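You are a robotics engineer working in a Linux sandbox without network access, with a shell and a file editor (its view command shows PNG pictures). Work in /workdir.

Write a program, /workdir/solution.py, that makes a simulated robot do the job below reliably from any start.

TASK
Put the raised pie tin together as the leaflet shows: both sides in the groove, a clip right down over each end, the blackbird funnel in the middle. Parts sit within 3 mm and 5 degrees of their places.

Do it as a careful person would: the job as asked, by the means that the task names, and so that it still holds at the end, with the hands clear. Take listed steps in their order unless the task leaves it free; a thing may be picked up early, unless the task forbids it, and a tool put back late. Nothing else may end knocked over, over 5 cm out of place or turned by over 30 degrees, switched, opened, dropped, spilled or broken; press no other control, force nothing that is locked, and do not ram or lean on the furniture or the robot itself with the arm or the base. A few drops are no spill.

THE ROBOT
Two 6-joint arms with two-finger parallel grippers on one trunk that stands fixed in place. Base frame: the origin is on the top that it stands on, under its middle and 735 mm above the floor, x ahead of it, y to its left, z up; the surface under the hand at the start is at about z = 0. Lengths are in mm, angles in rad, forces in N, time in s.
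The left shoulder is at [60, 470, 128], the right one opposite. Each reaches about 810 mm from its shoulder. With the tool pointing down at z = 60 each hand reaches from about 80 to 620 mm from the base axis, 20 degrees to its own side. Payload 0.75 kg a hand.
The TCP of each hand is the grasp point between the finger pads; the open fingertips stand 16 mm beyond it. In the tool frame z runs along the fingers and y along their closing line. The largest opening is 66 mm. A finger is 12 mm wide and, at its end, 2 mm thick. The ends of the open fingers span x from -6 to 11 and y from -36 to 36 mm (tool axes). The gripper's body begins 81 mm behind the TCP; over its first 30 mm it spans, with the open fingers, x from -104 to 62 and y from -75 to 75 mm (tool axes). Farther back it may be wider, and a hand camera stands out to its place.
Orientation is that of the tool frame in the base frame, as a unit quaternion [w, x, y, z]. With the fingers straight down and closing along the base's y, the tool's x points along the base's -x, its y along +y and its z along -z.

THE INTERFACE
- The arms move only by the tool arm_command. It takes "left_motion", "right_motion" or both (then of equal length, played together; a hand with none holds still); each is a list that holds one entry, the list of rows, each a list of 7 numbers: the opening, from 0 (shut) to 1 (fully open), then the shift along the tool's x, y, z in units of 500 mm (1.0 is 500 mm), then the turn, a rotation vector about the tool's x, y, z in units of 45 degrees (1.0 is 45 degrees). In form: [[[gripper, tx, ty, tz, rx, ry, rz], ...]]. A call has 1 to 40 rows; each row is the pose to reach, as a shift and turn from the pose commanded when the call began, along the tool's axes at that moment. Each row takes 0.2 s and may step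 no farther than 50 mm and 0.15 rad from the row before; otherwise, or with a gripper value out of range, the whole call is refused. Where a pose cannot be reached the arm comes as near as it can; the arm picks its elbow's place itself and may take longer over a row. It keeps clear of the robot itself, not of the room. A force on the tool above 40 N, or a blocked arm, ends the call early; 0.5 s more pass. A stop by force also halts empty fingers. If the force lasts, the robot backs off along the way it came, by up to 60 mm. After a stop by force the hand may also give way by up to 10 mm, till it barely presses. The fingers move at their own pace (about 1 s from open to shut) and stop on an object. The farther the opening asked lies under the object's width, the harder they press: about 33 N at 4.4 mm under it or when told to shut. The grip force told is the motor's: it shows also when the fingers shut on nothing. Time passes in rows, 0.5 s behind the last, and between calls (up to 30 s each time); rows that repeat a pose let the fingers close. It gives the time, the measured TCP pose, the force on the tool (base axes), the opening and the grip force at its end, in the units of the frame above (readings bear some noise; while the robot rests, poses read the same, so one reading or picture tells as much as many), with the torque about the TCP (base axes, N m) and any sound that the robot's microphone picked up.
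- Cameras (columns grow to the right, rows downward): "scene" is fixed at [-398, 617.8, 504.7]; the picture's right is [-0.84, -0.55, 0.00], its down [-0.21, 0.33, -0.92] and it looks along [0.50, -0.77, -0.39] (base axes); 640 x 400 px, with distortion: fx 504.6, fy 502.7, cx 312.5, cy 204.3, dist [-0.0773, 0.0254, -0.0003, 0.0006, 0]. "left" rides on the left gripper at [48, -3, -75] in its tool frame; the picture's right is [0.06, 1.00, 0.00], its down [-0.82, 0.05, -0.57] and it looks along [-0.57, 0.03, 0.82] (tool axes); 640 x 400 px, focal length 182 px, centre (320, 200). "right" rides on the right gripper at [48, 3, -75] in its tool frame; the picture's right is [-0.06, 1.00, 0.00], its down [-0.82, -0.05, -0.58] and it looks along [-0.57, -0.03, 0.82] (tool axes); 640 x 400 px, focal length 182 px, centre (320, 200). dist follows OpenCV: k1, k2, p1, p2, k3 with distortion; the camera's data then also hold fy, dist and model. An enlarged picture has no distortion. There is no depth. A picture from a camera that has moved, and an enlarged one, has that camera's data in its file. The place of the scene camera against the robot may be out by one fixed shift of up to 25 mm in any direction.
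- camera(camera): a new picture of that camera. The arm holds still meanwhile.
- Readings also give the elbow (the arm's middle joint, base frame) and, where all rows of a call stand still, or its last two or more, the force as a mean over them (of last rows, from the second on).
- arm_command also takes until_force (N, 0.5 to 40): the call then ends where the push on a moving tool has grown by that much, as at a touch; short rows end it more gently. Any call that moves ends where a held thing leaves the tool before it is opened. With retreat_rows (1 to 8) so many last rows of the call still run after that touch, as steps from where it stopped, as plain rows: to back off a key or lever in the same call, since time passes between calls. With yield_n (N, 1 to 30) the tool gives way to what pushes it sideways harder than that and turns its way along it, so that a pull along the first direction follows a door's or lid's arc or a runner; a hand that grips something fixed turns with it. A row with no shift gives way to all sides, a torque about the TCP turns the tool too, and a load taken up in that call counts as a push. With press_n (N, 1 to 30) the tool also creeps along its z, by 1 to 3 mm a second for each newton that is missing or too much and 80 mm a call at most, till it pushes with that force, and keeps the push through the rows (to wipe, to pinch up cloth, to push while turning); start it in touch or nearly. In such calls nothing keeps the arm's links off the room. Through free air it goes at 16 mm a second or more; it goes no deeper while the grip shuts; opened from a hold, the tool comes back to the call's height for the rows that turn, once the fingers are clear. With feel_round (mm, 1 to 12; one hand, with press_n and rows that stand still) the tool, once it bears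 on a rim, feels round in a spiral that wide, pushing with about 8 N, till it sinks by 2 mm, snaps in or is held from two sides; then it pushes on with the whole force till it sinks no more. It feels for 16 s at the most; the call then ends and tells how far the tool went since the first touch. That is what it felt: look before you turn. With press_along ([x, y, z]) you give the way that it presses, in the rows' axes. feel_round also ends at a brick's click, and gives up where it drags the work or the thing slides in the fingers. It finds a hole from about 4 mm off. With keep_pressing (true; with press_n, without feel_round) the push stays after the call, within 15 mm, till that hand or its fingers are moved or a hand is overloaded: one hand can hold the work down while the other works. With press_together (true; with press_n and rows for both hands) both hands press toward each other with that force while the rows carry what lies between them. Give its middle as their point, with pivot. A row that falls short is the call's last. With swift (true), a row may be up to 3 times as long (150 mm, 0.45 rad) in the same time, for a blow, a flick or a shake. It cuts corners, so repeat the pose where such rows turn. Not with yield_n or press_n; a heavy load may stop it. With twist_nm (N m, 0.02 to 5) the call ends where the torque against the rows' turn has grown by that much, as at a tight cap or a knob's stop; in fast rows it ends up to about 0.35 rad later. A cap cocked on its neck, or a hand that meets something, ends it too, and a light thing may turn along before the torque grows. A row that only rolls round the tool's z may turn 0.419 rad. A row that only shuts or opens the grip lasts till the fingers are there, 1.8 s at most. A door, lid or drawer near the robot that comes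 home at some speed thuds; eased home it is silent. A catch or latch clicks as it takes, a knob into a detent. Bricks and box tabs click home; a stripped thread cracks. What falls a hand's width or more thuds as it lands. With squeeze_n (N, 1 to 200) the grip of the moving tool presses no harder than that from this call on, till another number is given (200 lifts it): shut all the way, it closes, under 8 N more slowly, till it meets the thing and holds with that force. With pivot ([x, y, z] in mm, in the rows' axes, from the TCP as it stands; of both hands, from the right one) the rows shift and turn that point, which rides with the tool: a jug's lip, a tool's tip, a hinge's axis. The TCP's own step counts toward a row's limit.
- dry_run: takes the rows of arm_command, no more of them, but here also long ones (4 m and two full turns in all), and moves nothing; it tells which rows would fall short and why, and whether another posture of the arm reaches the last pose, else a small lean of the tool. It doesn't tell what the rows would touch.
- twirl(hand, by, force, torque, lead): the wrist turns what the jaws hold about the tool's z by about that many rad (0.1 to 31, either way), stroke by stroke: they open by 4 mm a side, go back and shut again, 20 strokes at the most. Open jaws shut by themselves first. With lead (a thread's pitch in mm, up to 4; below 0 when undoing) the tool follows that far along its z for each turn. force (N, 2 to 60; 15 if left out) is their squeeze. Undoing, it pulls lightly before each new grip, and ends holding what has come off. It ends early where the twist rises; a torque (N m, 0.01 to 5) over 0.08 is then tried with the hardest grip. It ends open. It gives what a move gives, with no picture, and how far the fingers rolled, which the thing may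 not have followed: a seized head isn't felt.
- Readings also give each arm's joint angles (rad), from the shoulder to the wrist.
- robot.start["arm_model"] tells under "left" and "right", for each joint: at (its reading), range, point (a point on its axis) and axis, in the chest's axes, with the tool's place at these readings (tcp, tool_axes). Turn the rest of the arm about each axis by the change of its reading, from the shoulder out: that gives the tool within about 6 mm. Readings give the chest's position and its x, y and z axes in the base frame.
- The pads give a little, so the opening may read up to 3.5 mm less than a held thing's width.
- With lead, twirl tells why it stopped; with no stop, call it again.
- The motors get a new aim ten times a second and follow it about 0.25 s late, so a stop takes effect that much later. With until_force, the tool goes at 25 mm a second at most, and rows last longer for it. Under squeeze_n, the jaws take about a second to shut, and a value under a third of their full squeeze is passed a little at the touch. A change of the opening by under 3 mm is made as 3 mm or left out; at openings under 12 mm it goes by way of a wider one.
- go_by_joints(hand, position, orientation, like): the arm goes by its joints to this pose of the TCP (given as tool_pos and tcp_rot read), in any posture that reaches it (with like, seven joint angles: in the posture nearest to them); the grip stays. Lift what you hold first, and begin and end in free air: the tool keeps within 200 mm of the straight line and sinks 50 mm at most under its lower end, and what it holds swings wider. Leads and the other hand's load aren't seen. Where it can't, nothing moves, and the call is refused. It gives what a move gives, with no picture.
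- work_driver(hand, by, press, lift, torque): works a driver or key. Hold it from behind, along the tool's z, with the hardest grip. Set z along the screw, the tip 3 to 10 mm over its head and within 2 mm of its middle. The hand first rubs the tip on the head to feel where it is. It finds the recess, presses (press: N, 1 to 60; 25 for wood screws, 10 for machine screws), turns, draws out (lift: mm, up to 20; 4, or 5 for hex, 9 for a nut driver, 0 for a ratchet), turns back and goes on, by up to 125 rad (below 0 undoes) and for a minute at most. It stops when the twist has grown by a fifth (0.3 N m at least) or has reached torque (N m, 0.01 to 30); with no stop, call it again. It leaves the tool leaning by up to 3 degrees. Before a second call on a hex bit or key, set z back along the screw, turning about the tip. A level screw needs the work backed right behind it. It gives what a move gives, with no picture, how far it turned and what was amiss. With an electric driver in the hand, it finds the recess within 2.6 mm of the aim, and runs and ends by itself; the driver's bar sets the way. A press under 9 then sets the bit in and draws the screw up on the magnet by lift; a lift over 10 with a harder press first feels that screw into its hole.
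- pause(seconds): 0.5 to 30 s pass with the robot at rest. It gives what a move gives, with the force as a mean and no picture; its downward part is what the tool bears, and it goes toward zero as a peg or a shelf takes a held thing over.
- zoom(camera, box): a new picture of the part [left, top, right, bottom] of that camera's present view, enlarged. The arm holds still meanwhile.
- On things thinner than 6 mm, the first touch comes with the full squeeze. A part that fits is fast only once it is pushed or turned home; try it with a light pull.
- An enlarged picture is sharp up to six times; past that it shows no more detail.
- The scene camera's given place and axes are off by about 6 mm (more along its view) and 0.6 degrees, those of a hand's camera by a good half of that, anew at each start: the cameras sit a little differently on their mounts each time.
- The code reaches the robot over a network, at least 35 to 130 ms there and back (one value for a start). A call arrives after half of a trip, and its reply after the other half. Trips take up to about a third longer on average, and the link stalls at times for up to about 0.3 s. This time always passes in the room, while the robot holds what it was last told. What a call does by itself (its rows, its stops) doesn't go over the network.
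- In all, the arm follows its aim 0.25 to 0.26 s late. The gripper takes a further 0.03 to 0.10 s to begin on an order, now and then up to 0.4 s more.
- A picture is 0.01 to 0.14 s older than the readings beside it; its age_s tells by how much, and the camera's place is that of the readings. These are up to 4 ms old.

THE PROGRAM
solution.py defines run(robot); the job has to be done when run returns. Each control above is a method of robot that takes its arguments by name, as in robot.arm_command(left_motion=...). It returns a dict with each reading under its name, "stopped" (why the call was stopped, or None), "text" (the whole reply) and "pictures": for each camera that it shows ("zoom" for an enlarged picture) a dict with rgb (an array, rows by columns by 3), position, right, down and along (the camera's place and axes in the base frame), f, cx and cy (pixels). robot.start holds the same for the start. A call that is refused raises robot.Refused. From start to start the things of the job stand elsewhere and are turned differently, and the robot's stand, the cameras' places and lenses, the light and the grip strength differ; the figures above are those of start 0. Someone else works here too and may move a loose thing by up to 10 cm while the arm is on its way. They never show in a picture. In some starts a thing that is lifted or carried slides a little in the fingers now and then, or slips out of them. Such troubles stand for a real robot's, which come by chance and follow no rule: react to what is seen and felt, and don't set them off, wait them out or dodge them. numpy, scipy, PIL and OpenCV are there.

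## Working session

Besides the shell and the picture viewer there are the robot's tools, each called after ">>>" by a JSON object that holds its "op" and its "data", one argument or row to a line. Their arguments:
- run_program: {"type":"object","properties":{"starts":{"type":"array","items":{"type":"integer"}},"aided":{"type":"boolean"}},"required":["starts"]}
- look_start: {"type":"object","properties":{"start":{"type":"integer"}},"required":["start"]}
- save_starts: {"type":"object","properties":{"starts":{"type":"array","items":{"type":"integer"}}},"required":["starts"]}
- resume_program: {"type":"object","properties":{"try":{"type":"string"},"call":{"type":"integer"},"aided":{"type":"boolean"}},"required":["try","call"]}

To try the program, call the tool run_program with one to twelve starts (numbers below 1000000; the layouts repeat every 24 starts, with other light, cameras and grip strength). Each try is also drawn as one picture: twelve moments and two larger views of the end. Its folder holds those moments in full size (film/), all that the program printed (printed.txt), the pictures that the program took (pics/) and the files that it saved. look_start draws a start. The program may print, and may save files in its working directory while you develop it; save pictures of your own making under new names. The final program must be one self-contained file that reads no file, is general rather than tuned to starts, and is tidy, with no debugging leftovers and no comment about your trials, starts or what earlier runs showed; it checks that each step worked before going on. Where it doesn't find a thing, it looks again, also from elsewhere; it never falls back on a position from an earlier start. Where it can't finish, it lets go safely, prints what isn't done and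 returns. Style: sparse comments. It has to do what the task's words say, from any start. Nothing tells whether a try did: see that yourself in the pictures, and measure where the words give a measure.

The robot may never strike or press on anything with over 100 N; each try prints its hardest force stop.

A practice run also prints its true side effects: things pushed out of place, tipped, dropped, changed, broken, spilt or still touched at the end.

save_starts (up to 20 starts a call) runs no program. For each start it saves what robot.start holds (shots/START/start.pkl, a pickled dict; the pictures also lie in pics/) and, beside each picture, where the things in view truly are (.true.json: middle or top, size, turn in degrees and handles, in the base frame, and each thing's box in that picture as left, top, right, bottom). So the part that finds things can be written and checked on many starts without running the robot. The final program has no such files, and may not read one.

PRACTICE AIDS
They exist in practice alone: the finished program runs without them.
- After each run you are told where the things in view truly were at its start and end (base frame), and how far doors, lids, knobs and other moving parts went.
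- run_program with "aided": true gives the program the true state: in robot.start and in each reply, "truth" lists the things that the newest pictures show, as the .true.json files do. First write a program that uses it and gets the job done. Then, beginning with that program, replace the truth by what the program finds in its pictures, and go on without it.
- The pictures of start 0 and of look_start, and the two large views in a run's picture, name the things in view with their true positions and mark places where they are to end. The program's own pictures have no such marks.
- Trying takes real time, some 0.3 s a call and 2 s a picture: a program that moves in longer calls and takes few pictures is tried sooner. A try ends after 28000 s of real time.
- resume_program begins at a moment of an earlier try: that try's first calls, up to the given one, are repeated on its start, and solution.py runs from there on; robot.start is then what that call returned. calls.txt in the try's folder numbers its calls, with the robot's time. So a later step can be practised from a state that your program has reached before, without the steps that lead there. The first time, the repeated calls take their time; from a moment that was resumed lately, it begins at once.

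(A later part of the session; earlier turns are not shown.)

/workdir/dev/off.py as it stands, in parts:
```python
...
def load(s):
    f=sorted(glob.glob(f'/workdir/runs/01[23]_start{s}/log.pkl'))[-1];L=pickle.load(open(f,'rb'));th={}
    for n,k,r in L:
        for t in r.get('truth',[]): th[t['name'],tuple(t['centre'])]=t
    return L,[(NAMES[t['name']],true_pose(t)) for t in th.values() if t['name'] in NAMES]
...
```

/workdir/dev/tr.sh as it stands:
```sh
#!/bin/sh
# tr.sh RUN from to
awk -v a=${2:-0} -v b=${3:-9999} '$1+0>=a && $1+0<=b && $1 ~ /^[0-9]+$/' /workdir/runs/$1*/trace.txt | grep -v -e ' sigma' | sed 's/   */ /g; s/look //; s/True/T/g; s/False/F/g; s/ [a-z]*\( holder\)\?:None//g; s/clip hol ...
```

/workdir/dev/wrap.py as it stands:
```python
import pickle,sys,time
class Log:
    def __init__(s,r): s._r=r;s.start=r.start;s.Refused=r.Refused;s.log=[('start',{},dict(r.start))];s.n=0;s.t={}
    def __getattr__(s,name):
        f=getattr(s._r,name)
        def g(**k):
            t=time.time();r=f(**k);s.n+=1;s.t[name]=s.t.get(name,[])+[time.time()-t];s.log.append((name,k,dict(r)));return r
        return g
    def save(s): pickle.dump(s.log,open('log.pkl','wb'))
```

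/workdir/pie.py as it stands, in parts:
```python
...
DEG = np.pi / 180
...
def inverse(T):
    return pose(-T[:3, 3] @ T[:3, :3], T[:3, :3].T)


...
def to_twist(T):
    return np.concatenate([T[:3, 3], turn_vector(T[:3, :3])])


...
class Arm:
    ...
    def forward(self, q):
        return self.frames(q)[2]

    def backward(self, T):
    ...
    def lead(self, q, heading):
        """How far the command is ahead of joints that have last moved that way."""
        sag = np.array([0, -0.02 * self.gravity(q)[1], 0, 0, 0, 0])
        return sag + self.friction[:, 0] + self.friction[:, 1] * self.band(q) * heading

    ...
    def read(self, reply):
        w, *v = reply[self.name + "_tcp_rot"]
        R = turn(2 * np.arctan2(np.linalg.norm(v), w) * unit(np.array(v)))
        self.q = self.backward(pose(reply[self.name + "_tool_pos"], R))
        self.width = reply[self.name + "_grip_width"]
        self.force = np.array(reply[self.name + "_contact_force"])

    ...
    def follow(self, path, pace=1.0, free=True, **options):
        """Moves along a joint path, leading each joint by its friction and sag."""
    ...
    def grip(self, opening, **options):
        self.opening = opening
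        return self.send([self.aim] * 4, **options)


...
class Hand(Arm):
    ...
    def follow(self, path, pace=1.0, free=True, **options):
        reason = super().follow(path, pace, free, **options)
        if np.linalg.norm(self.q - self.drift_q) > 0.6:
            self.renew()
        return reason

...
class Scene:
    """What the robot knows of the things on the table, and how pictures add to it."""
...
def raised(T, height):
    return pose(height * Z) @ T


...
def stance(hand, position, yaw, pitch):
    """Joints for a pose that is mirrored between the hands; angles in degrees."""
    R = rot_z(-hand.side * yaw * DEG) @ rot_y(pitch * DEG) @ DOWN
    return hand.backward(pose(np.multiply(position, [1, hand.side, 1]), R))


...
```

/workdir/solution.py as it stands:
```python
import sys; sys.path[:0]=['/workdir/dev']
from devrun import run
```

```bash
cd /workdir && python - <<'E'
import pickle,numpy as np
np.set_printoptions(precision=3,suppress=True,linewidth=200)
L=pickle.load(open('/workdir/runs/015_start2/log.pkl','rb'))
for n in (194,195,196,197):
    f,k,r=L[n];print(n,f,r['time_s'],r['right_tool_pos'],r['right_grip_width'],repr(r['stopped']))
    print([l for l in r['text'].split('\n') if not l.startswith(('left_','right_','chest','time'))])
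import glob
for d in sorted(glob.glob('/workdir/runs/0*')):
    try:L=pickle.load(open(d+'/log.pkl','rb'))
    except Exception: continue
    for n,e in enumerate(L):
        try: r=e[2];t=[l for l in r['text'].split('\n') if not l.startswith(('left_','right_','chest','time')) and 'picture' not in l.lower()]
        except Exception: continue
        if t and n and e[0]=='arm_command': print(d[-11:],n,repr(r['stopped']),str(t)[:260])
E
```

```text
194 arm_command 430.0 [172.5, -13.8, 87.9] 12.4 None
["right joints allow a turn about the tool's z of: [1.222, -4.712]"]
195 arm_command 432.5 [172.3, -14.8, 88.1] 30.4 None
["right hand out of reach, approached as far as the arm can: row 1 (row 1: the arm can't take that pose from this posture; short by 0.0 mm and 0.052 rad)", "right joints allow a turn about the tool's z of: [1.222, -4.712]"]
196 pause 433.5 [172.4, -14.7, 88.2] 30.4 None
[]
197 arm_command 435.1 [171.8, -17.8, 69.5] 30.4 None
["right joints allow a turn about the tool's z of: [1.222, -4.712]"]
/008_start2 1 None ["right joints allow a turn about the tool's z of: [1.047, -4.887]"]
/008_start2 2 None ["right joints allow a turn about the tool's z of: [1.047, -4.887]"]
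/008_start2 3 None ["right joints allow a turn about the tool's z of: [1.047, -4.887]"]
/008_start2 4 None ["right joints allow a turn about the tool's z of: [1.047, -4.887]"]
/008_start2 5 None ["right joints allow a turn about the tool's z of: [1.047, -4.887]"]
/008_start2 6 None ["right joints allow a turn about the tool's z of: [1.047, -4.887]"]
/008_start2 7 None ["right joints allow a turn about the tool's z of: [1.047, -4.887]"]
/008_start2 8 None ["right joints allow a turn about the tool's z of: [1.047, -4.887]"]
/008_start2 9 None ["right joints allow a turn about the tool's z of: [1.047, -4.887]"]
/008_start2 10 None ["right joints allow a turn about the tool's z of: [1.047, -4.887]"]
/008_start2 11 None ["right joints allow a turn about the tool's z of: [1.047, -4.887]"]
/008_start2 12 None ["right joints allow a turn about the tool's z of: [1.047, -4.887]"]
/008_start2 13 None ["right joints allow a turn about the tool's z of: [1.047, -4.887]"]
/008_start2 14 None ["right joints allow a turn about the tool's z of: [1.047, -4.887]"]
/008_start2 15 None ["right joints allow a turn about the tool's z of: [3.142, -2.793]"]
/008_start2 16 None ["right joints allow a turn about the tool's z of: [3.142, -2.793]"]
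/008_start2 17 None ["right joints allow a turn about the tool's z of: [3.142, -2.793]"]
/008_start2 18 None ["right joints allow a turn about the tool's z of: [3.142, -2.793]"]
/008_start2 19 None ["right joints allow a turn about the tool's z of: [3.142, -2.793]"]
/008_start2 20 None ["right joints allow a turn about the tool's z of: [3.142, -2.793]"]
/008_start2 21 None ["right joints allow a turn about the tool's z of: [3.142, -2.793]"]
/008_start2 22 None ["right joints allow a turn about the tool's z of: [3.142, -2.793]"]
/008_start2 23 None ["right joints allow a turn about the tool's z of: [3.142, -2.793]"]
/008_start2 24 None ["right joints allow a turn about the tool's z of: [3.142, -2.793]"]
/008_start2 25 None ["right joints allow a turn about the tool's z of: [3.142, -2.793]"]
/008_start2 26 None ["right joints allow a turn about the tool's z of: [3.142, -2.793]"]
/008_start2 27 None ["right joints allow a turn about the tool's z of: [3.142, -2.793]"]
/008_start2 28 None ["right joints allow a turn about the tool's z of: [3.142, -2.793]"]
/008_start2 29 None ["right joints allow a turn about the tool's z of: [3.142, -2.793]"]
/008_start2 30 None ["right joints allow a turn about the tool's z of: [1.222, -4.712]"]
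/008_start2 31 None ["right joints allow a turn about the tool's z of: [1.222, -4.712]"]
/008_start2 32 None ["right joints allow a turn about the tool's z of: [1.222, -4.712]"]
/008_start2 33 None ["right joints allow a turn about the tool's z of: [1.222, -4.712]"]
/008_start2 34 None ["right joints allow a turn about the tool's z of: [1.222, -4.712]"]
/008_start2 35 None ["right joints allow a turn about the tool's z of: [1.222, -4.712]"]
/008_start2 36 None ["right joints allow a turn about the tool's z of: [1.222, -4.712]"]
/008_start2 37 None ["right joints allow a turn about the tool's z of: [1.222, -4.712]"]
/008_start2 38 None ["right joints allow a turn about the tool's z of: [1.222, -4.712]"]
/008_start2 39 None ["right joints allow a turn about the tool's z of: [1.222, -4.712]"]
/008_start2 40 None ["right joints allow a turn about the tool's z of: [1.222, -4.712]"]
/008_start2 41 None ["right joints allow a turn about the tool's z of: [1.222, -4.712]"]
/008_start2 42 None ["right joints allow a turn about the tool's z of: [1.396, -4.538]"]
/008_start2 43 None ["right joints allow a turn about the tool's z of: [1.396, -4.538]"]
/008_start2 44 None ["right joints allow a turn about the tool's z of: [1.396, -4.538]"]
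/008_start2 45 None ["right joints allow a turn about the tool's z of: [1.396, -4.538]"]
/008_start2 46 None ["right joints allow a turn about the tool's z of: [1.396, -4.538]"]
/008_start2 47 None ["right joints allow a turn about the tool's z of: [1.396, -4.538]"]
/008_start2 48 None ["right joints allow a turn about the tool's z of: [1.396, -4.538]"]
/008_start2 49 None ["right joints allow a turn about the tool's z of: [1.396, -4.538]"]
/008_start2 50 None ["right joints allow a turn about the tool's z of: [1.396, -4.538]"]
/008_start2 51 None ["right joints allow a turn about the tool's z of: [1.396, -4.538]"]
/008_start2 52 None ["right joints allow a turn about the tool's z of: [1.396, -4.538]"]
/008_start2 53 None ["right joints allow a turn about the tool's z of: [1.396, -4.538]"]
/008_start2 54 None ["right joints allow a turn about the tool's z of: [1.396, -4.538]"]
/008_start2 55 None ["right joints allow a turn about the tool's z of: [1.396, -4.538]"]
/008_start2 56 None ["right joints allow a turn about the tool's z of: [1.396, -4.538]"]
/008_start2 57 None ["right joints allow a turn about the tool's z of: [2.269, -3.665]"]
/008_start2 58 None ["right joints allow a turn about the tool's z of: [2.269, -3.665]"]
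/008_start2 59 None ["right joints allow a turn about the tool's z of: [2.269, -3.84]"]
/008_start2 60 None ["right joints allow a turn about the tool's z of: [2.269, -3.84]"]
/008_start2 61 None ["right joints allow a turn about the tool's z of: [2.269, -3.84]"]
/008_start2 62 None ["right joints allow a turn about the tool's z of: [2.269, -3.84]"]
/008_start2 63 None ["right joints allow a turn about the tool's z of: [2.269, -3.84]"]
/008_start2 64 None ["right joints allow a turn about the tool's z of: [2.269, -3.84]"]
/008_start2 65 None ["right joints allow a turn about the tool's z of: [2.269, -3.84]"]
/008_start2 66 None ["right joints allow a turn about the tool's z of: [2.269, -3.84]"]
/008_start2 67 None ["right joints allow a turn about the tool's z of: [2.269, -3.84]"]
/008_start2 68 None ["right joints allow a turn about the tool's z of: [2.269, -3.84]"]
/008_start2 69 None ["right joints allow a turn about the tool's z of: [2.269, -3.84]"]
/008_start2 70 None ["right joints allow a turn about the tool's z of: [2.269, -3.84]"]
/008_start2 71 None ["right joints allow a turn about the tool's z of: [2.269, -3.84]"]
/008_start2 72 None ["right joints allow a turn about the tool's z of: [2.269, -3.665]"]
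/008_start2 73 None ["right joints allow a turn about the tool's z of: [2.269, -3.665]"]
/008_start2 74 None ["right joints allow a turn about the tool's z of: [2.269, -3.665]"]
/008_start2 75 None ["right joints allow a turn about the tool's z of: [2.269, -3.665]"]
/008_start2 76 None ["right joints allow a turn about the tool's z of: [2.269, -3.665]"]
/008_start2 77 None ["right joints allow a turn about the tool's z of: [2.269, -3.665]"]
/008_start2 78 None ["right joints allow a turn about the tool's z of: [2.269, -3.665]"]
/008_start2 79 None ["right joints allow a turn about the tool's z of: [2.269, -3.665]"]
/008_start2 80 None ["right joints allow a turn about the tool's z of: [2.269, -3.665]"]
/008_start2 81 None ["right joints allow a turn about the tool's z of: [2.269, -3.665]"]
/008_start2 82 None ["right joints allow a turn about the tool's z of: [2.269, -3.665]"]
/008_start2 83 None ["right joints allow a turn about the tool's z of: [2.269, -3.665]"]
/008_start2 84 None ["right joints allow a turn about the tool's z of: [2.269, -3.665]"]
/008_start2 85 None ["right joints allow a turn about the tool's z of: [2.269, -3.665]"]
/008_start2 86 None ["right joints allow a turn about the tool's z of: [2.269, -3.665]"]
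/008_start2 87 None ["right joints allow a turn about the tool's z of: [3.491, -2.443]"]
/008_start2 88 None ["right joints allow a turn about the tool's z of: [3.491, -2.443]"]
/008_start2 89 None ["right joints allow a turn about the tool's z of: [3.491, -2.443]"]
/008_start2 90 None ["right joints allow a turn about the tool's z of: [3.491, -2.443]"]
/008_start2 91 None ["right joints allow a turn about the tool's z of: [3.491, -2.443]"]
/008_start2 92 None ["right joints allow a turn about the tool's z of: [3.491, -2.443]"]
/008_start2 93 None ["right joints allow a turn about the tool's z of: [3.491, -2.443]"]
/008_start2 94 None ["right joints allow a turn about the tool's z of: [3.491, -2.443]"]
/008_start2 95 None ["right joints allow a turn about the tool's z of: [3.491, -2.443]"]
/008_start2 96 None ["right joints allow a turn about the tool's z of: [3.491, -2.443]"]
/008_start2 97 None ["right joints allow a turn about the tool's z of: [3.491, -2.443]"]
/008_start2 98 None ["right joints allow a turn about the tool's z of: [3.491, -2.443]"]
/008_start2 99 None ["right joints allow a turn about the tool's z of: [3.491, -2.443]"]
/008_start2 100 None ["right joints allow a turn about the tool's z of: [3.491, -2.443]"]
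/008_start2 101 None ["right joints allow a turn about the tool's z of: [3.491, -2.443]"]
/008_start2 102 None ["right joints allow a turn about the tool's z of: [2.094, -3.84]"]
/008_start2 103 None ["right joints allow a turn about the tool's z of: [2.094, -3.84]"]
/008_start2 104 None ["right joints allow a turn about the tool's z of: [2.094, -3.84]"]
/008_start2 105 None ["right joints allow a turn about the tool's z of: [2.094, -3.84]"]
/008_start2 106 None ["right joints allow a turn about the tool's z of: [2.094, -3.84]"]
/008_start2 107 None ["right joints allow a turn about the tool's z of: [2.094, -3.84]"]
/008_start2 108 None ["right joints allow a turn about the tool's z of: [2.094, -3.84]"]
/008_start2 109 None ["right joints allow a turn about the tool's z of: [2.094, -3.84]"]
/008_start2 110 None ["right joints allow a turn about the tool's z of: [2.094, -3.84]"]
/008_start2 111 None ["right joints allow a turn about the tool's z of: [2.094, -3.84]"]
/008_start2 112 None ["right joints allow a turn about the tool's z of: [2.094, -3.84]"]
/008_start2 113 None ["right joints allow a turn about the tool's z of: [2.094, -3.84]"]
/008_start2 114 None ["right joints allow a turn about the tool's z of: [2.094, -3.84]"]
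/008_start2 115 None ["right joints allow a turn about the tool's z of: [2.094, -3.84]"]
/008_start2 116 None ["right joints allow a turn about the tool's z of: [2.094, -3.84]"]
/008_start2 117 None ["right joints allow a turn about the tool's z of: [1.745, -4.189]"]
/008_start2 118 None ["right joints allow a turn about the tool's z of: [1.745, -4.363]"]
/008_start2 119 None ["right joints allow a turn about the tool's z of: [1.745, -4.189]"]
/008_start2 120 None ["right joints allow a turn about the tool's z of: [1.745, -4.189]"]
/008_start2 121 None ["right joints allow a turn about the tool's z of: [1.745, -4.189]"]
/008_start2 122 None ["right joints allow a turn about the tool's z of: [1.745, -4.189]"]
/008_start2 123 None ["right joints allow a turn about the tool's z of: [1.745, -4.189]"]
/008_start2 124 None ["right joints allow a turn about the tool's z of: [1.745, -4.189]"]
/008_start2 125 None ["right joints allow a turn about the tool's z of: [1.745, -4.189]"]
/008_start2 126 None ["right joints allow a turn about the tool's z of: [1.745, -4.189]"]
/008_start2 127 None ["right joints allow a turn about the tool's z of: [1.745, -4.189]"]
/008_start2 128 None ["right joints allow a turn about the tool's z of: [1.745, -4.189]"]
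/008_start2 129 None ["right joints allow a turn about the tool's z of: [1.745, -4.189]"]
/008_start2 130 None ["right joints allow a turn about the tool's z of: [1.745, -4.189]"]
/008_start2 131 None ["right joints allow a turn about the tool's z of: [1.745, -4.189]"]
/008_start2 132 None ["right joints allow a turn about the tool's z of: [2.094, -3.84]"]
/008_start2 133 None ["right joints allow a turn about the tool's z of: [2.094, -3.84]"]
/008_start2 134 None ["right joints allow a turn about the tool's z of: [2.094, -3.84]"]
/008_start2 135 None ["right joints allow a turn about the tool's z of: [2.094, -3.84]"]
/008_start2 136 None ["right joints allow a turn about the tool's z of: [2.094, -3.84]"]
/008_start2 137 None ["right joints allow a turn about the tool's z of: [2.094, -3.84]"]
/008_start2 138 None ["right joints allow a turn about the tool's z of: [2.094, -3.84]"]
/008_start2 139 None ["right joints allow a turn about the tool's z of: [2.094, -3.84]"]
/008_start2 140 None ["right joints allow a turn about the tool's z of: [2.094, -3.84]"]
/008_start2 141 None ["right joints allow a turn about the tool's z of: [2.094, -3.84]"]
/008_start2 142 None ["right joints allow a turn about the tool's z of: [2.094, -3.84]"]
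/008_start2 143 None ["right joints allow a turn about the tool's z of: [2.094, -3.84]"]
/008_start2 144 None ["right joints allow a turn about the tool's z of: [2.094, -3.84]"]
/008_start2 145 None ["right joints allow a turn about the tool's z of: [2.094, -3.84]"]
/008_start2 146 None ["right joints allow a turn about the tool's z of: [2.094, -3.84]"]
/009_start2 1 None ["right joints allow a turn about the tool's z of: [2.443, -3.665]"]
/009_start2 2 None ["right joints allow a turn about the tool's z of: [2.443, -3.491]"]
/009_start2 3 None ["right joints allow a turn about the tool's z of: [2.443, -3.491]"]
/009_start2 4 None ["right joints allow a turn about the tool's z of: [2.443, -3.491]"]
/009_start2 5 None ["right joints allow a turn about the tool's z of: [2.443, -3.491]"]
/009_start2 6 None ["right joints allow a turn about the tool's z of: [2.443, -3.491]"]
/009_start2 7 None ["right joints allow a turn about the tool's z of: [2.443, -3.491]"]
/009_start2 8 None ["right joints allow a turn about the tool's z of: [2.443, -3.491]"]
/009_start2 9 None ["right joints allow a turn about the tool's z of: [2.443, -3.491]"]
/009_start2 10 None ["right joints allow a turn about the tool's z of: [2.443, -3.491]"]
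/009_start2 11 None ["right joints allow a turn about the tool's z of: [2.443, -3.491]"]
/009_start2 12 None ["right joints allow a turn about the tool's z of: [2.443, -3.491]"]
/009_start2 13 None ["right joints allow a turn about the tool's z of: [2.443, -3.491]"]
/009_start2 14 None ["right joints allow a turn about the tool's z of: [2.443, -3.491]"]
/009_start2 15 None ["right joints allow a turn about the tool's z of: [2.443, -3.491]"]
/009_start2 16 None ["right joints allow a turn about the tool's z of: [2.443, -3.491]"]
/009_start2 17 None ["right joints allow a turn about the tool's z of: [2.443, -3.491]"]
< truncated lines 172-1017 >
...5_start2 157 None ["right joints allow a turn about the tool's z of: [5.061, -0.873]"]
/015_start2 159 None ["left joints allow a turn about the tool's z of: [2.618, -3.316]"]
/015_start2 160 None ["left joints allow a turn about the tool's z of: [3.142, -2.793]"]
/015_start2 161 None ["right joints allow a turn about the tool's z of: [2.618, -3.491]"]
/015_start2 164 None ["right joints allow a turn about the tool's z of: [2.618, -3.491]"]
/015_start2 165 None ["right joints allow a turn about the tool's z of: [2.618, -3.491]"]
/015_start2 166 None ["right joints allow a turn about the tool's z of: [2.618, -3.491]"]
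/015_start2 168 None ["right joints allow a turn about the tool's z of: [2.618, -3.491]"]
/015_start2 169 None ["right joints allow a turn about the tool's z of: [2.443, -3.491]"]
/015_start2 171 None ["right joints allow a turn about the tool's z of: [1.222, -4.712]"]
/015_start2 173 None ["left joints allow a turn about the tool's z of: [4.014, -1.92]"]
/015_start2 175 None ["right joints allow a turn about the tool's z of: [1.222, -4.712]"]
/015_start2 176 None ["right joints allow a turn about the tool's z of: [1.222, -4.712]"]
/015_start2 178 None ["left joints allow a turn about the tool's z of: [4.014, -1.92]"]
/015_start2 180 None ["right joints allow a turn about the tool's z of: [1.222, -4.712]"]
/015_start2 181 None ["right joints allow a turn about the tool's z of: [1.222, -4.712]"]
/015_start2 182 None ["right joints allow a turn about the tool's z of: [1.222, -4.712]"]
/015_start2 183 None ["right joints allow a turn about the tool's z of: [1.222, -4.712]"]
/015_start2 184 None ["right joints allow a turn about the tool's z of: [1.222, -4.712]"]
/015_start2 185 None ["right joints allow a turn about the tool's z of: [1.222, -4.712]"]
/015_start2 186 None ["right joints allow a turn about the tool's z of: [1.222, -4.712]"]
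/015_start2 187 None ["right joints allow a turn about the tool's z of: [1.222, -4.712]"]
/015_start2 188 None ["right joints allow a turn about the tool's z of: [1.222, -4.712]"]
/015_start2 189 None ["right joints allow a turn about the tool's z of: [1.222, -4.712]"]
/015_start2 190 None ["right joints allow a turn about the tool's z of: [1.222, -4.712]"]
/015_start2 191 None ["right joints allow a turn about the tool's z of: [1.222, -4.712]"]
/015_start2 192 None ["right joints allow a turn about the tool's z of: [1.222, -4.712]"]
/015_start2 193 None ["right joints allow a turn about the tool's z of: [1.222, -4.712]"]
/015_start2 194 None ["right joints allow a turn about the tool's z of: [1.222, -4.712]"]
/015_start2 195 None ["right hand out of reach, approached as far as the arm can: row 1 (row 1: the arm can't take that pose from this posture; short by 0.0 mm and 0.052 rad)", "right joints allow a turn about the tool's z of: [1.222, -4.712]"]
/015_start2 197 None ["right joints allow a turn about the tool's z of: [1.222, -4.712]"]
/015_start2 198 None ["right joints allow a turn about the tool's z of: [1.222, -4.712]"]
/015_start2 199 None ["right joints allow a turn about the tool's z of: [1.222, -4.712]"]
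/015_start2 201 None ["left joints allow a turn about the tool's z of: [4.014, -1.92]"]
/015_start2 203 None ["left joints allow a turn about the tool's z of: [1.222, -4.712]"]
/015_start2 204 None ["left joints allow a turn about the tool's z of: [1.047, -4.887]"]
/015_start2 206 None ["left joints allow a turn about the tool's z of: [3.142, -2.793]"]
/015_start2 207 None ["right joints allow a turn about the tool's z of: [2.443, -3.491]"]
/015_start2 210 None ["right joints allow a turn about the tool's z of: [2.443, -3.491]"]
/015_start2 211 None ["right joints allow a turn about the tool's z of: [2.443, -3.491]"]
/015_start2 212 None ["right joints allow a turn about the tool's z of: [2.443, -3.491]"]
/015_start2 213 None ["right joints allow a turn about the tool's z of: [2.443, -3.491]"]
/015_start2 214 None ["right joints allow a turn about the tool's z of: [2.443, -3.491]"]
/015_start2 215 None ["right joints allow a turn about the tool's z of: [2.443, -3.491]"]
/015_start2 216 None ["right joints allow a turn about the tool's z of: [2.443, -3.491]"]
/015_start2 217 None ["right joints allow a turn about the tool's z of: [2.443, -3.491]"]
/015_start2 218 None ["right joints allow a turn about the tool's z of: [2.443, -3.491]"]
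/015_start2 219 None ["right joints allow a turn about the tool's z of: [2.443, -3.491]"]
/015_start2 221 None ["right joints allow a turn about the tool's z of: [2.443, -3.491]"]
/015_start2 222 None ["right joints allow a turn about the tool's z of: [2.443, -3.491]"]
/015_start2 224 None ["right joints allow a turn about the tool's z of: [4.712, -1.396]"]
/015_start2 225 None ["right joints allow a turn about the tool's z of: [4.712, -1.396]"]
/015_start2 227 None ["left joints allow a turn about the tool's z of: [2.793, -3.142]"]
/015_start2 229 None ["left joints allow a turn about the tool's z of: [4.363, -1.745]"]
/015_start2 231 None ["right joints allow a turn about the tool's z of: [4.712, -1.396]"]
/015_start2 232 None ["right joints allow a turn about the tool's z of: [4.712, -1.222]"]
/015_start2 233 None ["right joints allow a turn about the tool's z of: [4.712, -1.222]"]
/015_start2 234 None ["right joints allow a turn about the tool's z of: [4.712, -1.222]"]
/015_start2 235 None ["right joints allow a turn about the tool's z of: [4.712, -1.222]"]
/015_start2 236 None ["right joints allow a turn about the tool's z of: [4.712, -1.396]"]
/015_start2 237 None ["right joints allow a turn about the tool's z of: [4.712, -1.396]"]
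/015_start2 238 None ["right joints allow a turn about the tool's z of: [4.712, -1.222]"]
/015_start2 240 None ["left joints allow a turn about the tool's z of: [4.363, -1.745]"]
/015_start2 242 None ["left joints allow a turn about the tool's z of: [1.92, -4.014]"]
/015_start2 244 None ["left joints allow a turn about the tool's z of: [1.92, -4.014]"]
/015_start2 246 None ["right joints allow a turn about the tool's z of: [4.712, -1.396]"]
/015_start2 247 None ["right joints allow a turn about the tool's z of: [4.712, -1.396]"]
/015_start2 248 None ["right joints allow a turn about the tool's z of: [4.712, -1.396]"]
/015_start2 249 None ["right joints allow a turn about the tool's z of: [4.712, -1.396]"]
/015_start2 250 None ["right joints allow a turn about the tool's z of: [4.712, -1.222]"]
/015_start2 251 None ["right joints allow a turn about the tool's z of: [4.712, -1.222]"]
/015_start2 252 None ["right joints allow a turn about the tool's z of: [4.712, -1.396]"]
/015_start2 253 None ["right joints allow a turn about the tool's z of: [4.712, -1.396]"]
/015_start2 254 None ["right joints allow a turn about the tool's z of: [4.712, -1.396]"]
/015_start2 255 None ["right joints allow a turn about the tool's z of: [4.712, -1.396]"]
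/015_start2 256 None ["right joints allow a turn about the tool's z of: [4.712, -1.396]"]
/015_start2 257 None ["right joints allow a turn about the tool's z of: [4.712, -1.396]"]
/015_start2 258 None ["right joints allow a turn about the tool's z of: [4.712, -1.396]"]
/015_start2 260 None ["left joints allow a turn about the tool's z of: [1.745, -4.363]"]
/015_start2 262 None ["left joints allow a turn about the tool's z of: [2.269, -3.84]"]
/015_start2 264 None ["left joints allow a turn about the tool's z of: [2.967, -3.142]"]
/015_start9 1 None ["left joints allow a turn about the tool's z of: [3.84, -2.269]"]
/015_start9 3 None ["right joints allow a turn about the tool's z of: [2.269, -3.84]"]
/015_start9 5 None ["left joints allow a turn about the tool's z of: [2.793, -3.316]"]
/015_start9 7 None ["left joints allow a turn about the tool's z of: [3.84, -2.269]"]
/015_start9 9 None ["left joints allow a turn about the tool's z of: [3.665, -2.443]"]
/015_start9 11 None ["right joints allow a turn about the tool's z of: [3.316, -2.793]"]
/015_start9 13 None ["right joints allow a turn about the tool's z of: [2.269, -3.84]"]
/015_start9 15 None ["right joints allow a turn about the tool's z of: [2.443, -3.665]"]
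/015_start9 17 None ["right joints allow a turn about the tool's z of: [2.793, -3.142]"]
/015_start9 19 None ["left joints allow a turn about the tool's z of: [3.142, -2.793]"]
/015_start9 20 None ["right joints allow a turn about the tool's z of: [2.967, -3.142]"]
/015_start9 23 None ["right joints allow a turn about the tool's z of: [2.967, -3.142]"]
/015_start9 24 None ["right joints allow a turn about the tool's z of: [2.793, -3.142]"]
/015_start9 25 None ["right joints allow a turn about the tool's z of: [2.793, -3.142]"]
/015_start9 26 None ["right joints allow a turn about the tool's z of: [2.793, -3.142]"]
/015_start9 27 None ["right joints allow a turn about the tool's z of: [2.967, -3.142]"]
/015_start9 29 None ["right joints allow a turn about the tool's z of: [2.967, -3.142]"]
/015_start9 30 None ["right joints allow a turn about the tool's z of: [2.967, -3.142]"]
/015_start9 32 None ["right joints allow a turn about the tool's z of: [2.793, -3.142]"]
/015_start9 34 None ["left joints allow a turn about the tool's z of: [2.967, -2.967]"]
/015_start9 36 None ["right joints allow a turn about the tool's z of: [2.793, -3.142]"]
/015_start9 37 None ["right joints allow a turn about the tool's z of: [2.793, -3.142]"]
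/015_start9 39 None ["right joints allow a turn about the tool's z of: [2.793, -3.142]"]
/015_start9 40 None ["right joints allow a turn about the tool's z of: [2.793, -3.142]"]
/015_start9 41 None ["right joints allow a turn about the tool's z of: [2.793, -3.142]"]
/015_start9 42 None ["right joints allow a turn about the tool's z of: [2.793, -3.142]"]
/015_start9 43 None ["right joints allow a turn about the tool's z of: [2.793, -3.142]"]
/015_start9 44 None ["right joints allow a turn about the tool's z of: [2.793, -3.142]"]
/015_start9 45 None ["right joints allow a turn about the tool's z of: [2.793, -3.142]"]
/015_start9 46 None ["right joints allow a turn about the tool's z of: [2.793, -3.142]"]
/015_start9 47 None ["right joints allow a turn about the tool's z of: [2.793, -3.142]"]
/015_start9 48 None ["right joints allow a turn about the tool's z of: [2.793, -3.142]"]
/015_start9 50 None ["left joints allow a turn about the tool's z of: [2.967, -2.967]"]
/015_start9 52 None ["left joints allow a turn about the tool's z of: [1.396, -4.538]"]
/015_start9 54 None ["right joints allow a turn about the tool's z of: [2.793, -3.142]"]
/015_start9 55 None ["left joints allow a turn about the tool's z of: [2.443, -3.491]"]
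/015_start9 58 None ["left joints allow a turn about the tool's z of: [2.443, -3.491]"]
/015_start9 59 None ["left joints allow a turn about the tool's z of: [2.443, -3.491]"]
/015_start9 60 None ["left joints allow a turn about the tool's z of: [2.443, -3.491]"]
/015_start9 62 None ["left joints allow a turn about the tool's z of: [2.443, -3.491]"]
/015_start9 63 None ["left joints allow a turn about the tool's z of: [2.443, -3.491]"]
/015_start9 65 None ["left joints allow a turn about the tool's z of: [4.014, -2.094]"]
/015_start9 67 None ["right joints allow a turn about the tool's z of: [3.316, -2.793]"]
/015_start9 69 None ["right joints allow a turn about the tool's z of: [3.491, -2.443]"]
/015_start9 71 None ["right joints allow a turn about the tool's z of: [4.887, -1.047]"]
/015_start9 73 None ["left joints allow a turn about the tool's z of: [4.014, -1.92]"]
/015_start9 74 None ["left joints allow a turn about the tool's z of: [4.014, -1.92]"]
/015_start9 75 None ["left joints allow a turn about the tool's z of: [4.014, -1.92]"]
/015_start9 77 None ["right joints allow a turn about the tool's z of: [4.887, -1.222]"]
/015_start9 79 None ["left joints allow a turn about the tool's z of: [4.014, -1.92]"]
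/015_start9 80 None ["left joints allow a turn about the tool's z of: [4.014, -1.92]"]
/015_start9 81 None ["left joints allow a turn about the tool's z of: [4.014, -1.92]"]
/015_start9 82 None ["left joints allow a turn about the tool's z of: [4.014, -1.92]"]
/015_start9 83 None ["left joints allow a turn about the tool's z of: [4.014, -1.92]"]
/015_start9 84 None ["left joints allow a turn about the tool's z of: [4.014, -1.92]"]
/015_start9 85 None ["left joints allow a turn about the tool's z of: [4.014, -1.92]"]
/015_start9 86 None ["left joints allow a turn about the tool's z of: [4.014, -1.92]"]
/015_start9 87 None ["left joints allow a turn about the tool's z of: [4.014, -1.92]"]
/015_start9 88 None ["left joints allow a turn about the tool's z of: [4.014, -1.92]"]
/015_start9 89 None ["left joints allow a turn about the tool's z of: [4.014, -1.92]"]
/015_start9 90 None ["left joints allow a turn about the tool's z of: [4.014, -1.92]"]
/015_start9 91 None ["left joints allow a turn about the tool's z of: [4.014, -1.92]"]
/015_start9 92 None ["left joints allow a turn about the tool's z of: [4.014, -1.92]"]
/015_start9 94 None ["right joints allow a turn about the tool's z of: [4.712, -1.222]"]
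/015_start9 96 None ["right joints allow a turn about the tool's z of: [5.236, -0.873]"]
/015_start9 98 None ["left joints allow a turn about the tool's z of: [3.142, -2.793]"]
/015_start9 99 None ["right joints allow a turn about the tool's z of: [1.92, -4.014]"]
/015_start9 100 None ["right joints allow a turn about the tool's z of: [1.047, -4.887]"]
/015_start9 103 None ["right joints allow a turn about the tool's z of: [1.047, -4.887]"]
/015_start9 104 None ["right joints allow a turn about the tool's z of: [1.047, -4.887]"]
/015_start9 105 None ["right joints allow a turn about the tool's z of: [1.047, -4.887]"]
/015_start9 106 None ["right joints allow a turn about the tool's z of: [1.047, -4.887]"]
/015_start9 107 None ["right joints allow a turn about the tool's z of: [1.047, -4.887]"]
/015_start9 109 None ["right joints allow a turn about the tool's z of: [1.047, -4.887]"]
/015_start9 110 None ["right joints allow a turn about the tool's z of: [1.047, -4.887]"]
/015_start9 112 None ["right joints allow a turn about the tool's z of: [1.396, -4.538]"]
/015_start9 114 None ["left joints allow a turn about the tool's z of: [2.269, -3.665]"]
/015_start9 116 None ["left joints allow a turn about the tool's z of: [2.967, -1.745]"]
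/015_start9 118 None ["left joints allow a turn about the tool's z of: [4.014, -1.92]"]
/015_start9 120 None ["right joints allow a turn about the tool's z of: [1.396, -4.712]"]
/015_start9 121 None ["right joints allow a turn about the tool's z of: [1.396, -4.712]"]
/015_start9 122 None ["right joints allow a turn about the tool's z of: [1.396, -4.712]"]
/015_start9 124 None ["left joints allow a turn about the tool's z of: [4.189, -1.745]"]
/015_start9 126 None ["left joints allow a turn about the tool's z of: [4.887, -1.047]"]
/015_start9 128 None ["left joints allow a turn about the tool's z of: [1.745, -4.189]"]
```

```bash
cd /workdir
cat > dev/x1.py <<'E'
import sys;sys.path[:0]=['/workdir','/workdir/dev']
from pie import *
import devrun
from scipy.spatial.transform import Rotation as Ro
def main(r):
    s=Scene(r);h=s.hands[1];out=open('x.txt','w')
    def say(tag,rep=None):
        ex=[l for l in rep['text'].split('\n') if not l.startswith(('left','right_','chest','time')) and 'allow a turn' not in l] if rep else ''
        print(tag,rep['time_s'] if rep else '',h.forward(h.q)[:3,3].round(1),((h.backward(h.aim)-h.q)*1000).round(0),h.force,ex,file=out,flush=True)
    def absolute(T,tag):
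        x,y,z,w=Ro.from_matrix(T[:3,:3]).as_quat();like=r.pause(seconds=.5)['right_joint angles']
        try:
            rep=r.go_by_joints(hand='right',position=T[:3,3].tolist(),orientation=[w,x,y,z],like=like);h.aim=T;h.read(rep);say(tag,rep)
        except r.Refused as e: print(tag,'refused',e,file=out)
    def rel(T,tag,**k):
        t=to_twist(inverse(h.aim)@T);n=int(np.linalg.norm(t[:3])/4)+2
        rows=[[h.opening/66,*(t[:3]/500*(i+1)/n),*(t[3:]/(45*DEG)*(i+1)/n)] for i in range(n)];rows+=rows[-1:]*2
        rep=r.arm_command(right_motion=[np.array(rows).tolist()],**k);h.aim=T;h.read(rep);say(tag,rep)
    h.follow([stance(h,(300,450,150),0,0)]);say('a')
    absolute(h.aim,'same')
    absolute(raised(h.aim,5),'up5')
    rel(raised(h.aim,-100),'down');rel(raised(h.aim,20),'up')
    absolute(h.aim,'same');rel(raised(h.aim,-35),'down')
    absolute(h.aim,'same low');h.grip(0)
    rel(raised(h.aim,-35),'touch')
    absolute(raised(h.aim,10),'from touch');absolute(raised(h.aim,30),'from touch')
    rel(raised(h.aim,-50),'until',until_force=8)
    absolute(raised(h.forward(h.q+h.lead(h.q,0)),0),'resync');rel(raised(h.aim,60),'up');absolute(h.aim,'same')
def run(robot): devrun.run(robot,main)
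E
echo "import sys;sys.path[:0]=['/workdir/dev']
from x1 import run" > solution.py; python - <<'E'
import pickle,glob,collections
c=collections.Counter()
for d in sorted(glob.glob('/workdir/runs/01[45]*')):
    L=pickle.load(open(d+'/log.pkl','rb'))
    for n,e in enumerate(L[1:]):
        for l in e[2]['text'].split('\n'):
            if not l.startswith(('left','right_','chest','time')) and 'allow a turn' not in l and e[0]=='arm_command': c[l[:60]]+=1
print(c.most_common(8))
E
```

```text
[('right hand out of reach, approached as far as the arm can: r', 1)]
```

>>> {"op": "run_program", "data": {
  "starts": [2],
  "aided": true
}}

```text
start 2: the program ran to its end; ended at 42 s after 24 calls; force stops 1, the hardest at 46 N; side effects: none; picture: runs/016_start2/film.png
truly, at the start (base frame, mm): pie tin base middle [252.0, -57.0, 9.0], turned -27.0 degrees; fluted tin side middle [182.0, 149.0, 38.0], turned -6.0 degrees; fluted tin side middle [255.0, -292.0, 38.0], turned 35.0 degrees; copper clip middle [46.0, -173.0, 50.0], turned -119.0 degrees; blackbird pie funnel middle [47.0, 225.0, 46.0], turned 107.0 degrees; clip holder middle [60.0, -147.0, 33.0], turned -119.0 degrees; leaflet middle [517.0, -13.0, 133.0], turned -84.0 degrees
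truly, at the end (base frame, mm): pie tin base middle [252.0, -57.0, 9.0], turned -27.0 degrees; fluted tin side middle [182.0, 149.0, 38.0], turned -6.0 degrees; fluted tin side middle [255.0, -292.0, 38.0], turned 35.0 degrees; copper clip middle [46.0, -173.0, 50.0], turned -119.0 degrees; blackbird pie funnel middle [47.0, 225.0, 46.0], turned 107.0 degrees; clip holder middle [60.0, -147.0, 33.0], turned -119.0 degrees
```

```bash
cd /workdir && cut -c1-420 runs/016_start2/x.txt; cat runs/016_start2/trace.txt | tail -3 | cut -c1-200
```

```text
a  [ 299.4 -450.3  150.3] [ -4. -12.   3.   1. -15.  -3.] [5.3 1.9 1.5] 
same 4.9 [ 300.6 -450.2  150. ] [ -4. -11.   1.   2.  -6.  -4.] [2.4 0.8 1.7] []
up5 6.8 [ 298.1 -450.4  150.1] [ -4. -14. -14.   1.   2.  -3.] [ 1.1  0.8 -1.7] []
down 13.1 [ 300.7 -450.    56.4] [-4. -4.  1.  1. -2. -3.] [1.  0.5 1.8] []
up 15.3 [ 295.1 -450.6   69.7] [ -4. -14. -17.   1.   3.  -3.] [ 1.4  0.8 -3.7] []
same 17.2 [ 295.5 -450.6   70.1] [ -4. -15. -14.   1.   2.  -3.] [-0.7 -0.3 -3.6] []
down 20.2 [ 300.2 -450.3   41.9] [-3. -0. -2.  1. -2. -3.] [ 0.2 -0.3  2.1] []
same low 22.0 [ 299.9 -450.3   41.6] [-3. -1. -2.  1. -3. -2.] [0.4 0.6 1.7] []
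touch 27.0 [ 300.8 -451.8   16.3] [ -0.  28.  12.   7. -43.   0.] [-1.4 -0.9  3.8] ['stops so far: 1, the hardest at 46 N', 'stopped in row 12 (right hand): the force on the tool passed its limit at 46 N (the readings are from after the stop); the commanded pose is now the measured one']
from touch 28.9 [ 300.8 -451.8   16.4] [ 2. -4. -0.  4.  0.  6.] [ 1.2 -0.9  3.6] ['stops so far: 1, the hardest at 46 N']
from touch 30.9 [ 294.1 -451.8   39.6] [  3. -15. -18.  -2.   5.   7.] [ 0.1 -0.8 -3. ] ['stops so far: 1, the hardest at 46 N']
until 33.7 [ 300.5 -451.1   16.2] [  2.  62.  21.  -2. -86.   6.] [-0.4 -0.7  4. ] ['stops so far: 1, the hardest at 46 N', "stopped in row 11 (right hand): the force on the tool changed by as much as was asked; the commanded pose now lies on the row's line, as far along as the tool got"]
resync 35.6 [ 300.5 -451.    16.3] [  0.  -6.  -3.   0. -10.   0.] [-1.4  0.1  4.5] ['stops so far: 1, the hardest at 46 N']
up 40.0 [ 298.3 -450.9   70.2] [  2. -16. -17.  -3.   5.   3.] [ 0.4  0.  -4.3] ['stops so far: 1, the hardest at 46 N']
same 41.8 [ 298.7 -450.9   70.5] [  2. -17. -15.  -3.   3.   3.] [ 0.5 -0.4 -3.8] ['stops so far: 1, the hardest at 46 N']
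 24 real 36 cpu 1 {'arm_command': (8, 22), 'pause': (8, 8), 'go_by_joints': (8, 6)}
```

```bash
cd /workdir
python - <<'E'
import pickle,numpy as np
L=pickle.load(open('/workdir/runs/016_start2/log.pkl','rb'))
print([e[2]['right_grip_width'] for e in L[10:20]])
L=pickle.load(open('/workdir/runs/015_start2/log.pkl','rb'))
for n in (223,230):
    print(n,[{k:v for k,v in t.items() if k not in('box','boxes')} for t in L[n][2]['truth']][:3] if isinstance(L[n][2]['truth'],list) else str(L[n][2]['truth'])[:600])
E
sh dev/tr.sh 015_start16 30 260 | grep -e before -e result -e gripped -e down | cut -c1-100 | head -50
```

```text
[66.0, 66.0, 66.0, 0.0, 0.0, 0.0, 0.0, 0.0, 0.0, 0.0]
223 [{'name': 'pie tin base', 'centre': [249.0, -60.0, 9.0], 'size': [201.0, 133.0, 17.0], 'yaw': -25.0, 'tilt': 0, 'foot_top_z': [0.0, 17.0]}, {'name': 'fluted tin side', 'centre': [257.0, -37.0, 42.0], 'size': [204.0, 49.0, 75.0], 'yaw': -22.0, 'tilt': 0, 'foot_top_z': [4.0, 79.0]}, {'name': 'fluted tin side', 'centre': [242.0, -84.0, 42.0], 'size': [204.0, 49.0, 75.0], 'yaw': 158.0, 'tilt': 0, 'foot_top_z': [4.0, 79.0]}]
230 [{'name': 'pie tin base', 'centre': [249.0, -60.0, 9.0], 'size': [201.0, 133.0, 17.0], 'yaw': -25.0, 'tilt': 0, 'foot_top_z': [0.0, 17.0]}, {'name': 'fluted tin side', 'centre': [257.0, -37.0, 42.0], 'size': [204.0, 49.0, 75.0], 'yaw': -22.0, 'tilt': 0, 'foot_top_z': [4.0, 79.0]}, {'name': 'fluted tin side', 'centre': [242.0, -84.0, 42.0], 'size': [204.0, 49.0, 75.0], 'yaw': 158.0, 'tilt': 0, 'foot_top_z': [4.0, 79.0]}]
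 38 before [0.2 0.6 8.9 0.1 0.3 0.6] [-3.1 7.7 -0.6]
 45 down [-1.7 -0.6 -0.2 0. 0.1 0.1] [ 0.7 -0.3 5.6]
 46 down [-1.9 -0.5 -0.2 -0.1 0.5 0.1] [ 0.8 -2.5 9.8]
 47 down [-2. -0.4 -0.1 0.1 0.6 0.2] [0.1 0.3 8.7]
 48 down [-2. -0.4 -0.1 0.1 0.6 0.2] [-0.2 0.1 11.9]
 49 down [-2.1 -0.4 -0.1 0.2 0.8 0.3] [ 0.2 -0.2 14. ]
 59 result [ 0.1 0.1 -0.2 -0.2 -0. -0.9]
 69 gripped 2.7 [ 0.1 -0. -0.8 -0. 0. 0. ]
 88 before [ 0.3 0.5 11.3 -0. 0.1 -0.1] [ 3. 7.2 -2. ]
 93 down [-0.2 0.7 -0.8 0.2 -0.1 0.2] [-0.5 -0.2 4.2]
 94 down [-0.2 0.7 -0.8 0.2 -0.1 0.2] [-0.5 0.7 5.4]
 95 down [-0.2 0.8 -0.8 0.2 -0.1 0.3] [-1.5 -1.3 8.8]
 96 down [-0.6 1. -1. 0.3 0.1 0.3] [ 0.7 1.3 11.2]
 97 down [-0.9 1.3 -1. 0.4 0.2 0.3] [ 0.1 1.3 14.1]
106 result [-0.4 0.3 -1. -0. -0. 1. ]
118 gripped 2.2 [-0.4 0.5 -0. -0. -0. -0. ]
139 before [-0.3 1.3 10.2 -0.1 -0.1 -0.4] [-2. 7.8 -2.3]
142 down [-1.6 -0.9 1.9 -0.1 0.4 0.2] [-0.2 -1.6 1.4]
143 down [-1.3 -1.4 0.8 -0.2 0.3 0.3] [-0.1 -2.2 2.2]
144 down [-1.4 -1.4 0.5 -0.2 0.3 0.3] [0.2 0.6 5.3]
145 down [-2.1 -1.6 0.6 -0.1 0.5 0.3] [ 0.7 0. 10. ]
146 down [-2.7 -1.5 0.7 -0.1 0.6 0.3] [ 0.9 -1. 12.9]
156 result [-0.2 -1.7 -0.1 -1.2 0.5 -0.1]
166 gripped 13.1 [-1. 0.5 -0.2 -0. -0. 0. ]
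184 before [ 0. 1.5 51.1 -0.2 -1. -3.3] [-1.6 -4.7 -1.7]
188 down [ 0.9 0.4 0.2 -0.1 0.1 0.7] [0.2 0.1 5.2]
189 down [ 1.1 0.3 -0.2 -0.2 0.1 0.7] [ 0.3 -0.3 9.1]
190 down [ 1.8 0.1 -0.9 -0.3 -0.2 0.7] [ 0.3 -0.3 10.8]
191 down [ 2.3 -0.3 -1.3 -0.4 -0.3 0.7] [-0.9 -3. 10.7]
192 down [ 2.8 -0.5 -2.1 -0.6 -0.4 0.7] [ 0.3 -0.4 11.7]
193 down [ 2.9 -0.4 -3.1 -0.5 -0.5 0.7] [ 0. -2.1 12.3]
194 down [ 3.6 -0.8 -4.8 -0.7 -0.7 0.6] [ 1.4 -1.9 14.8]
195 down [ 4. -0.8 -5.3 -0.7 -0.8 0.6] [ 0.5 -3. 17.5]
196 down [ 4.6 -1.1 -6.1 -0.8 -1. 0.6] [-2.6 -2.7 19.3]
197 down [ 5. -1.3 -7.1 -0.9 -1.2 0.6] [-0.2 -1.4 18.4]
207 result [ 1.4 1.2 0.2 0.2 -0. 2.3]
216 gripped 13.0 [ 0.3 -0.2 0.6 0. -0. 0. ]
230 before [-0.6 0.6 53.6 -0.1 -0. -0. ] [-0.3 1.1 -3.2]
233 down [ 0.1 -0.9 0.8 -0.2 -0.1 0.1] [1.8 5.5 9.5]
234 down [ 0.2 -1.1 0.8 -0.2 -0.2 0.2] [ 1.2 4.7 11.1]
235 down [ 0.7 -1.5 0.7 -0.3 -0.3 0.2] [ 1.6 0.5 11.8]
236 down [ 1.1 -1.6 0.6 -0.3 -0.4 0.2] [ 0.3 2.1 12.6]
237 down [ 1.6 -1.7 0.8 -0.5 -0.7 0.2] [ 1.3 3.5 13.7]
238 down [ 1.9 -1.9 0.8 -0.6 -0.8 0.2] [ 0. -2.9 15.1]
239 down [ 2.5 -1.9 0.4 -0.6 -1.1 0.3] [ 0.9 0.1 16.9]
240 down [ 3.2 -2. -0.3 -0.7 -1.1 0.2] [ 0.3 0.4 17.3]
241 down [ 3.6 -2.2 -0.3 -0.8 -1.3 0.2] [ 0. 0. 18.4]
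242 down [ 4.1 -2.1 -0.7 -0.8 -1.5 0.2] [ 0.3 0.6 18.8]
```

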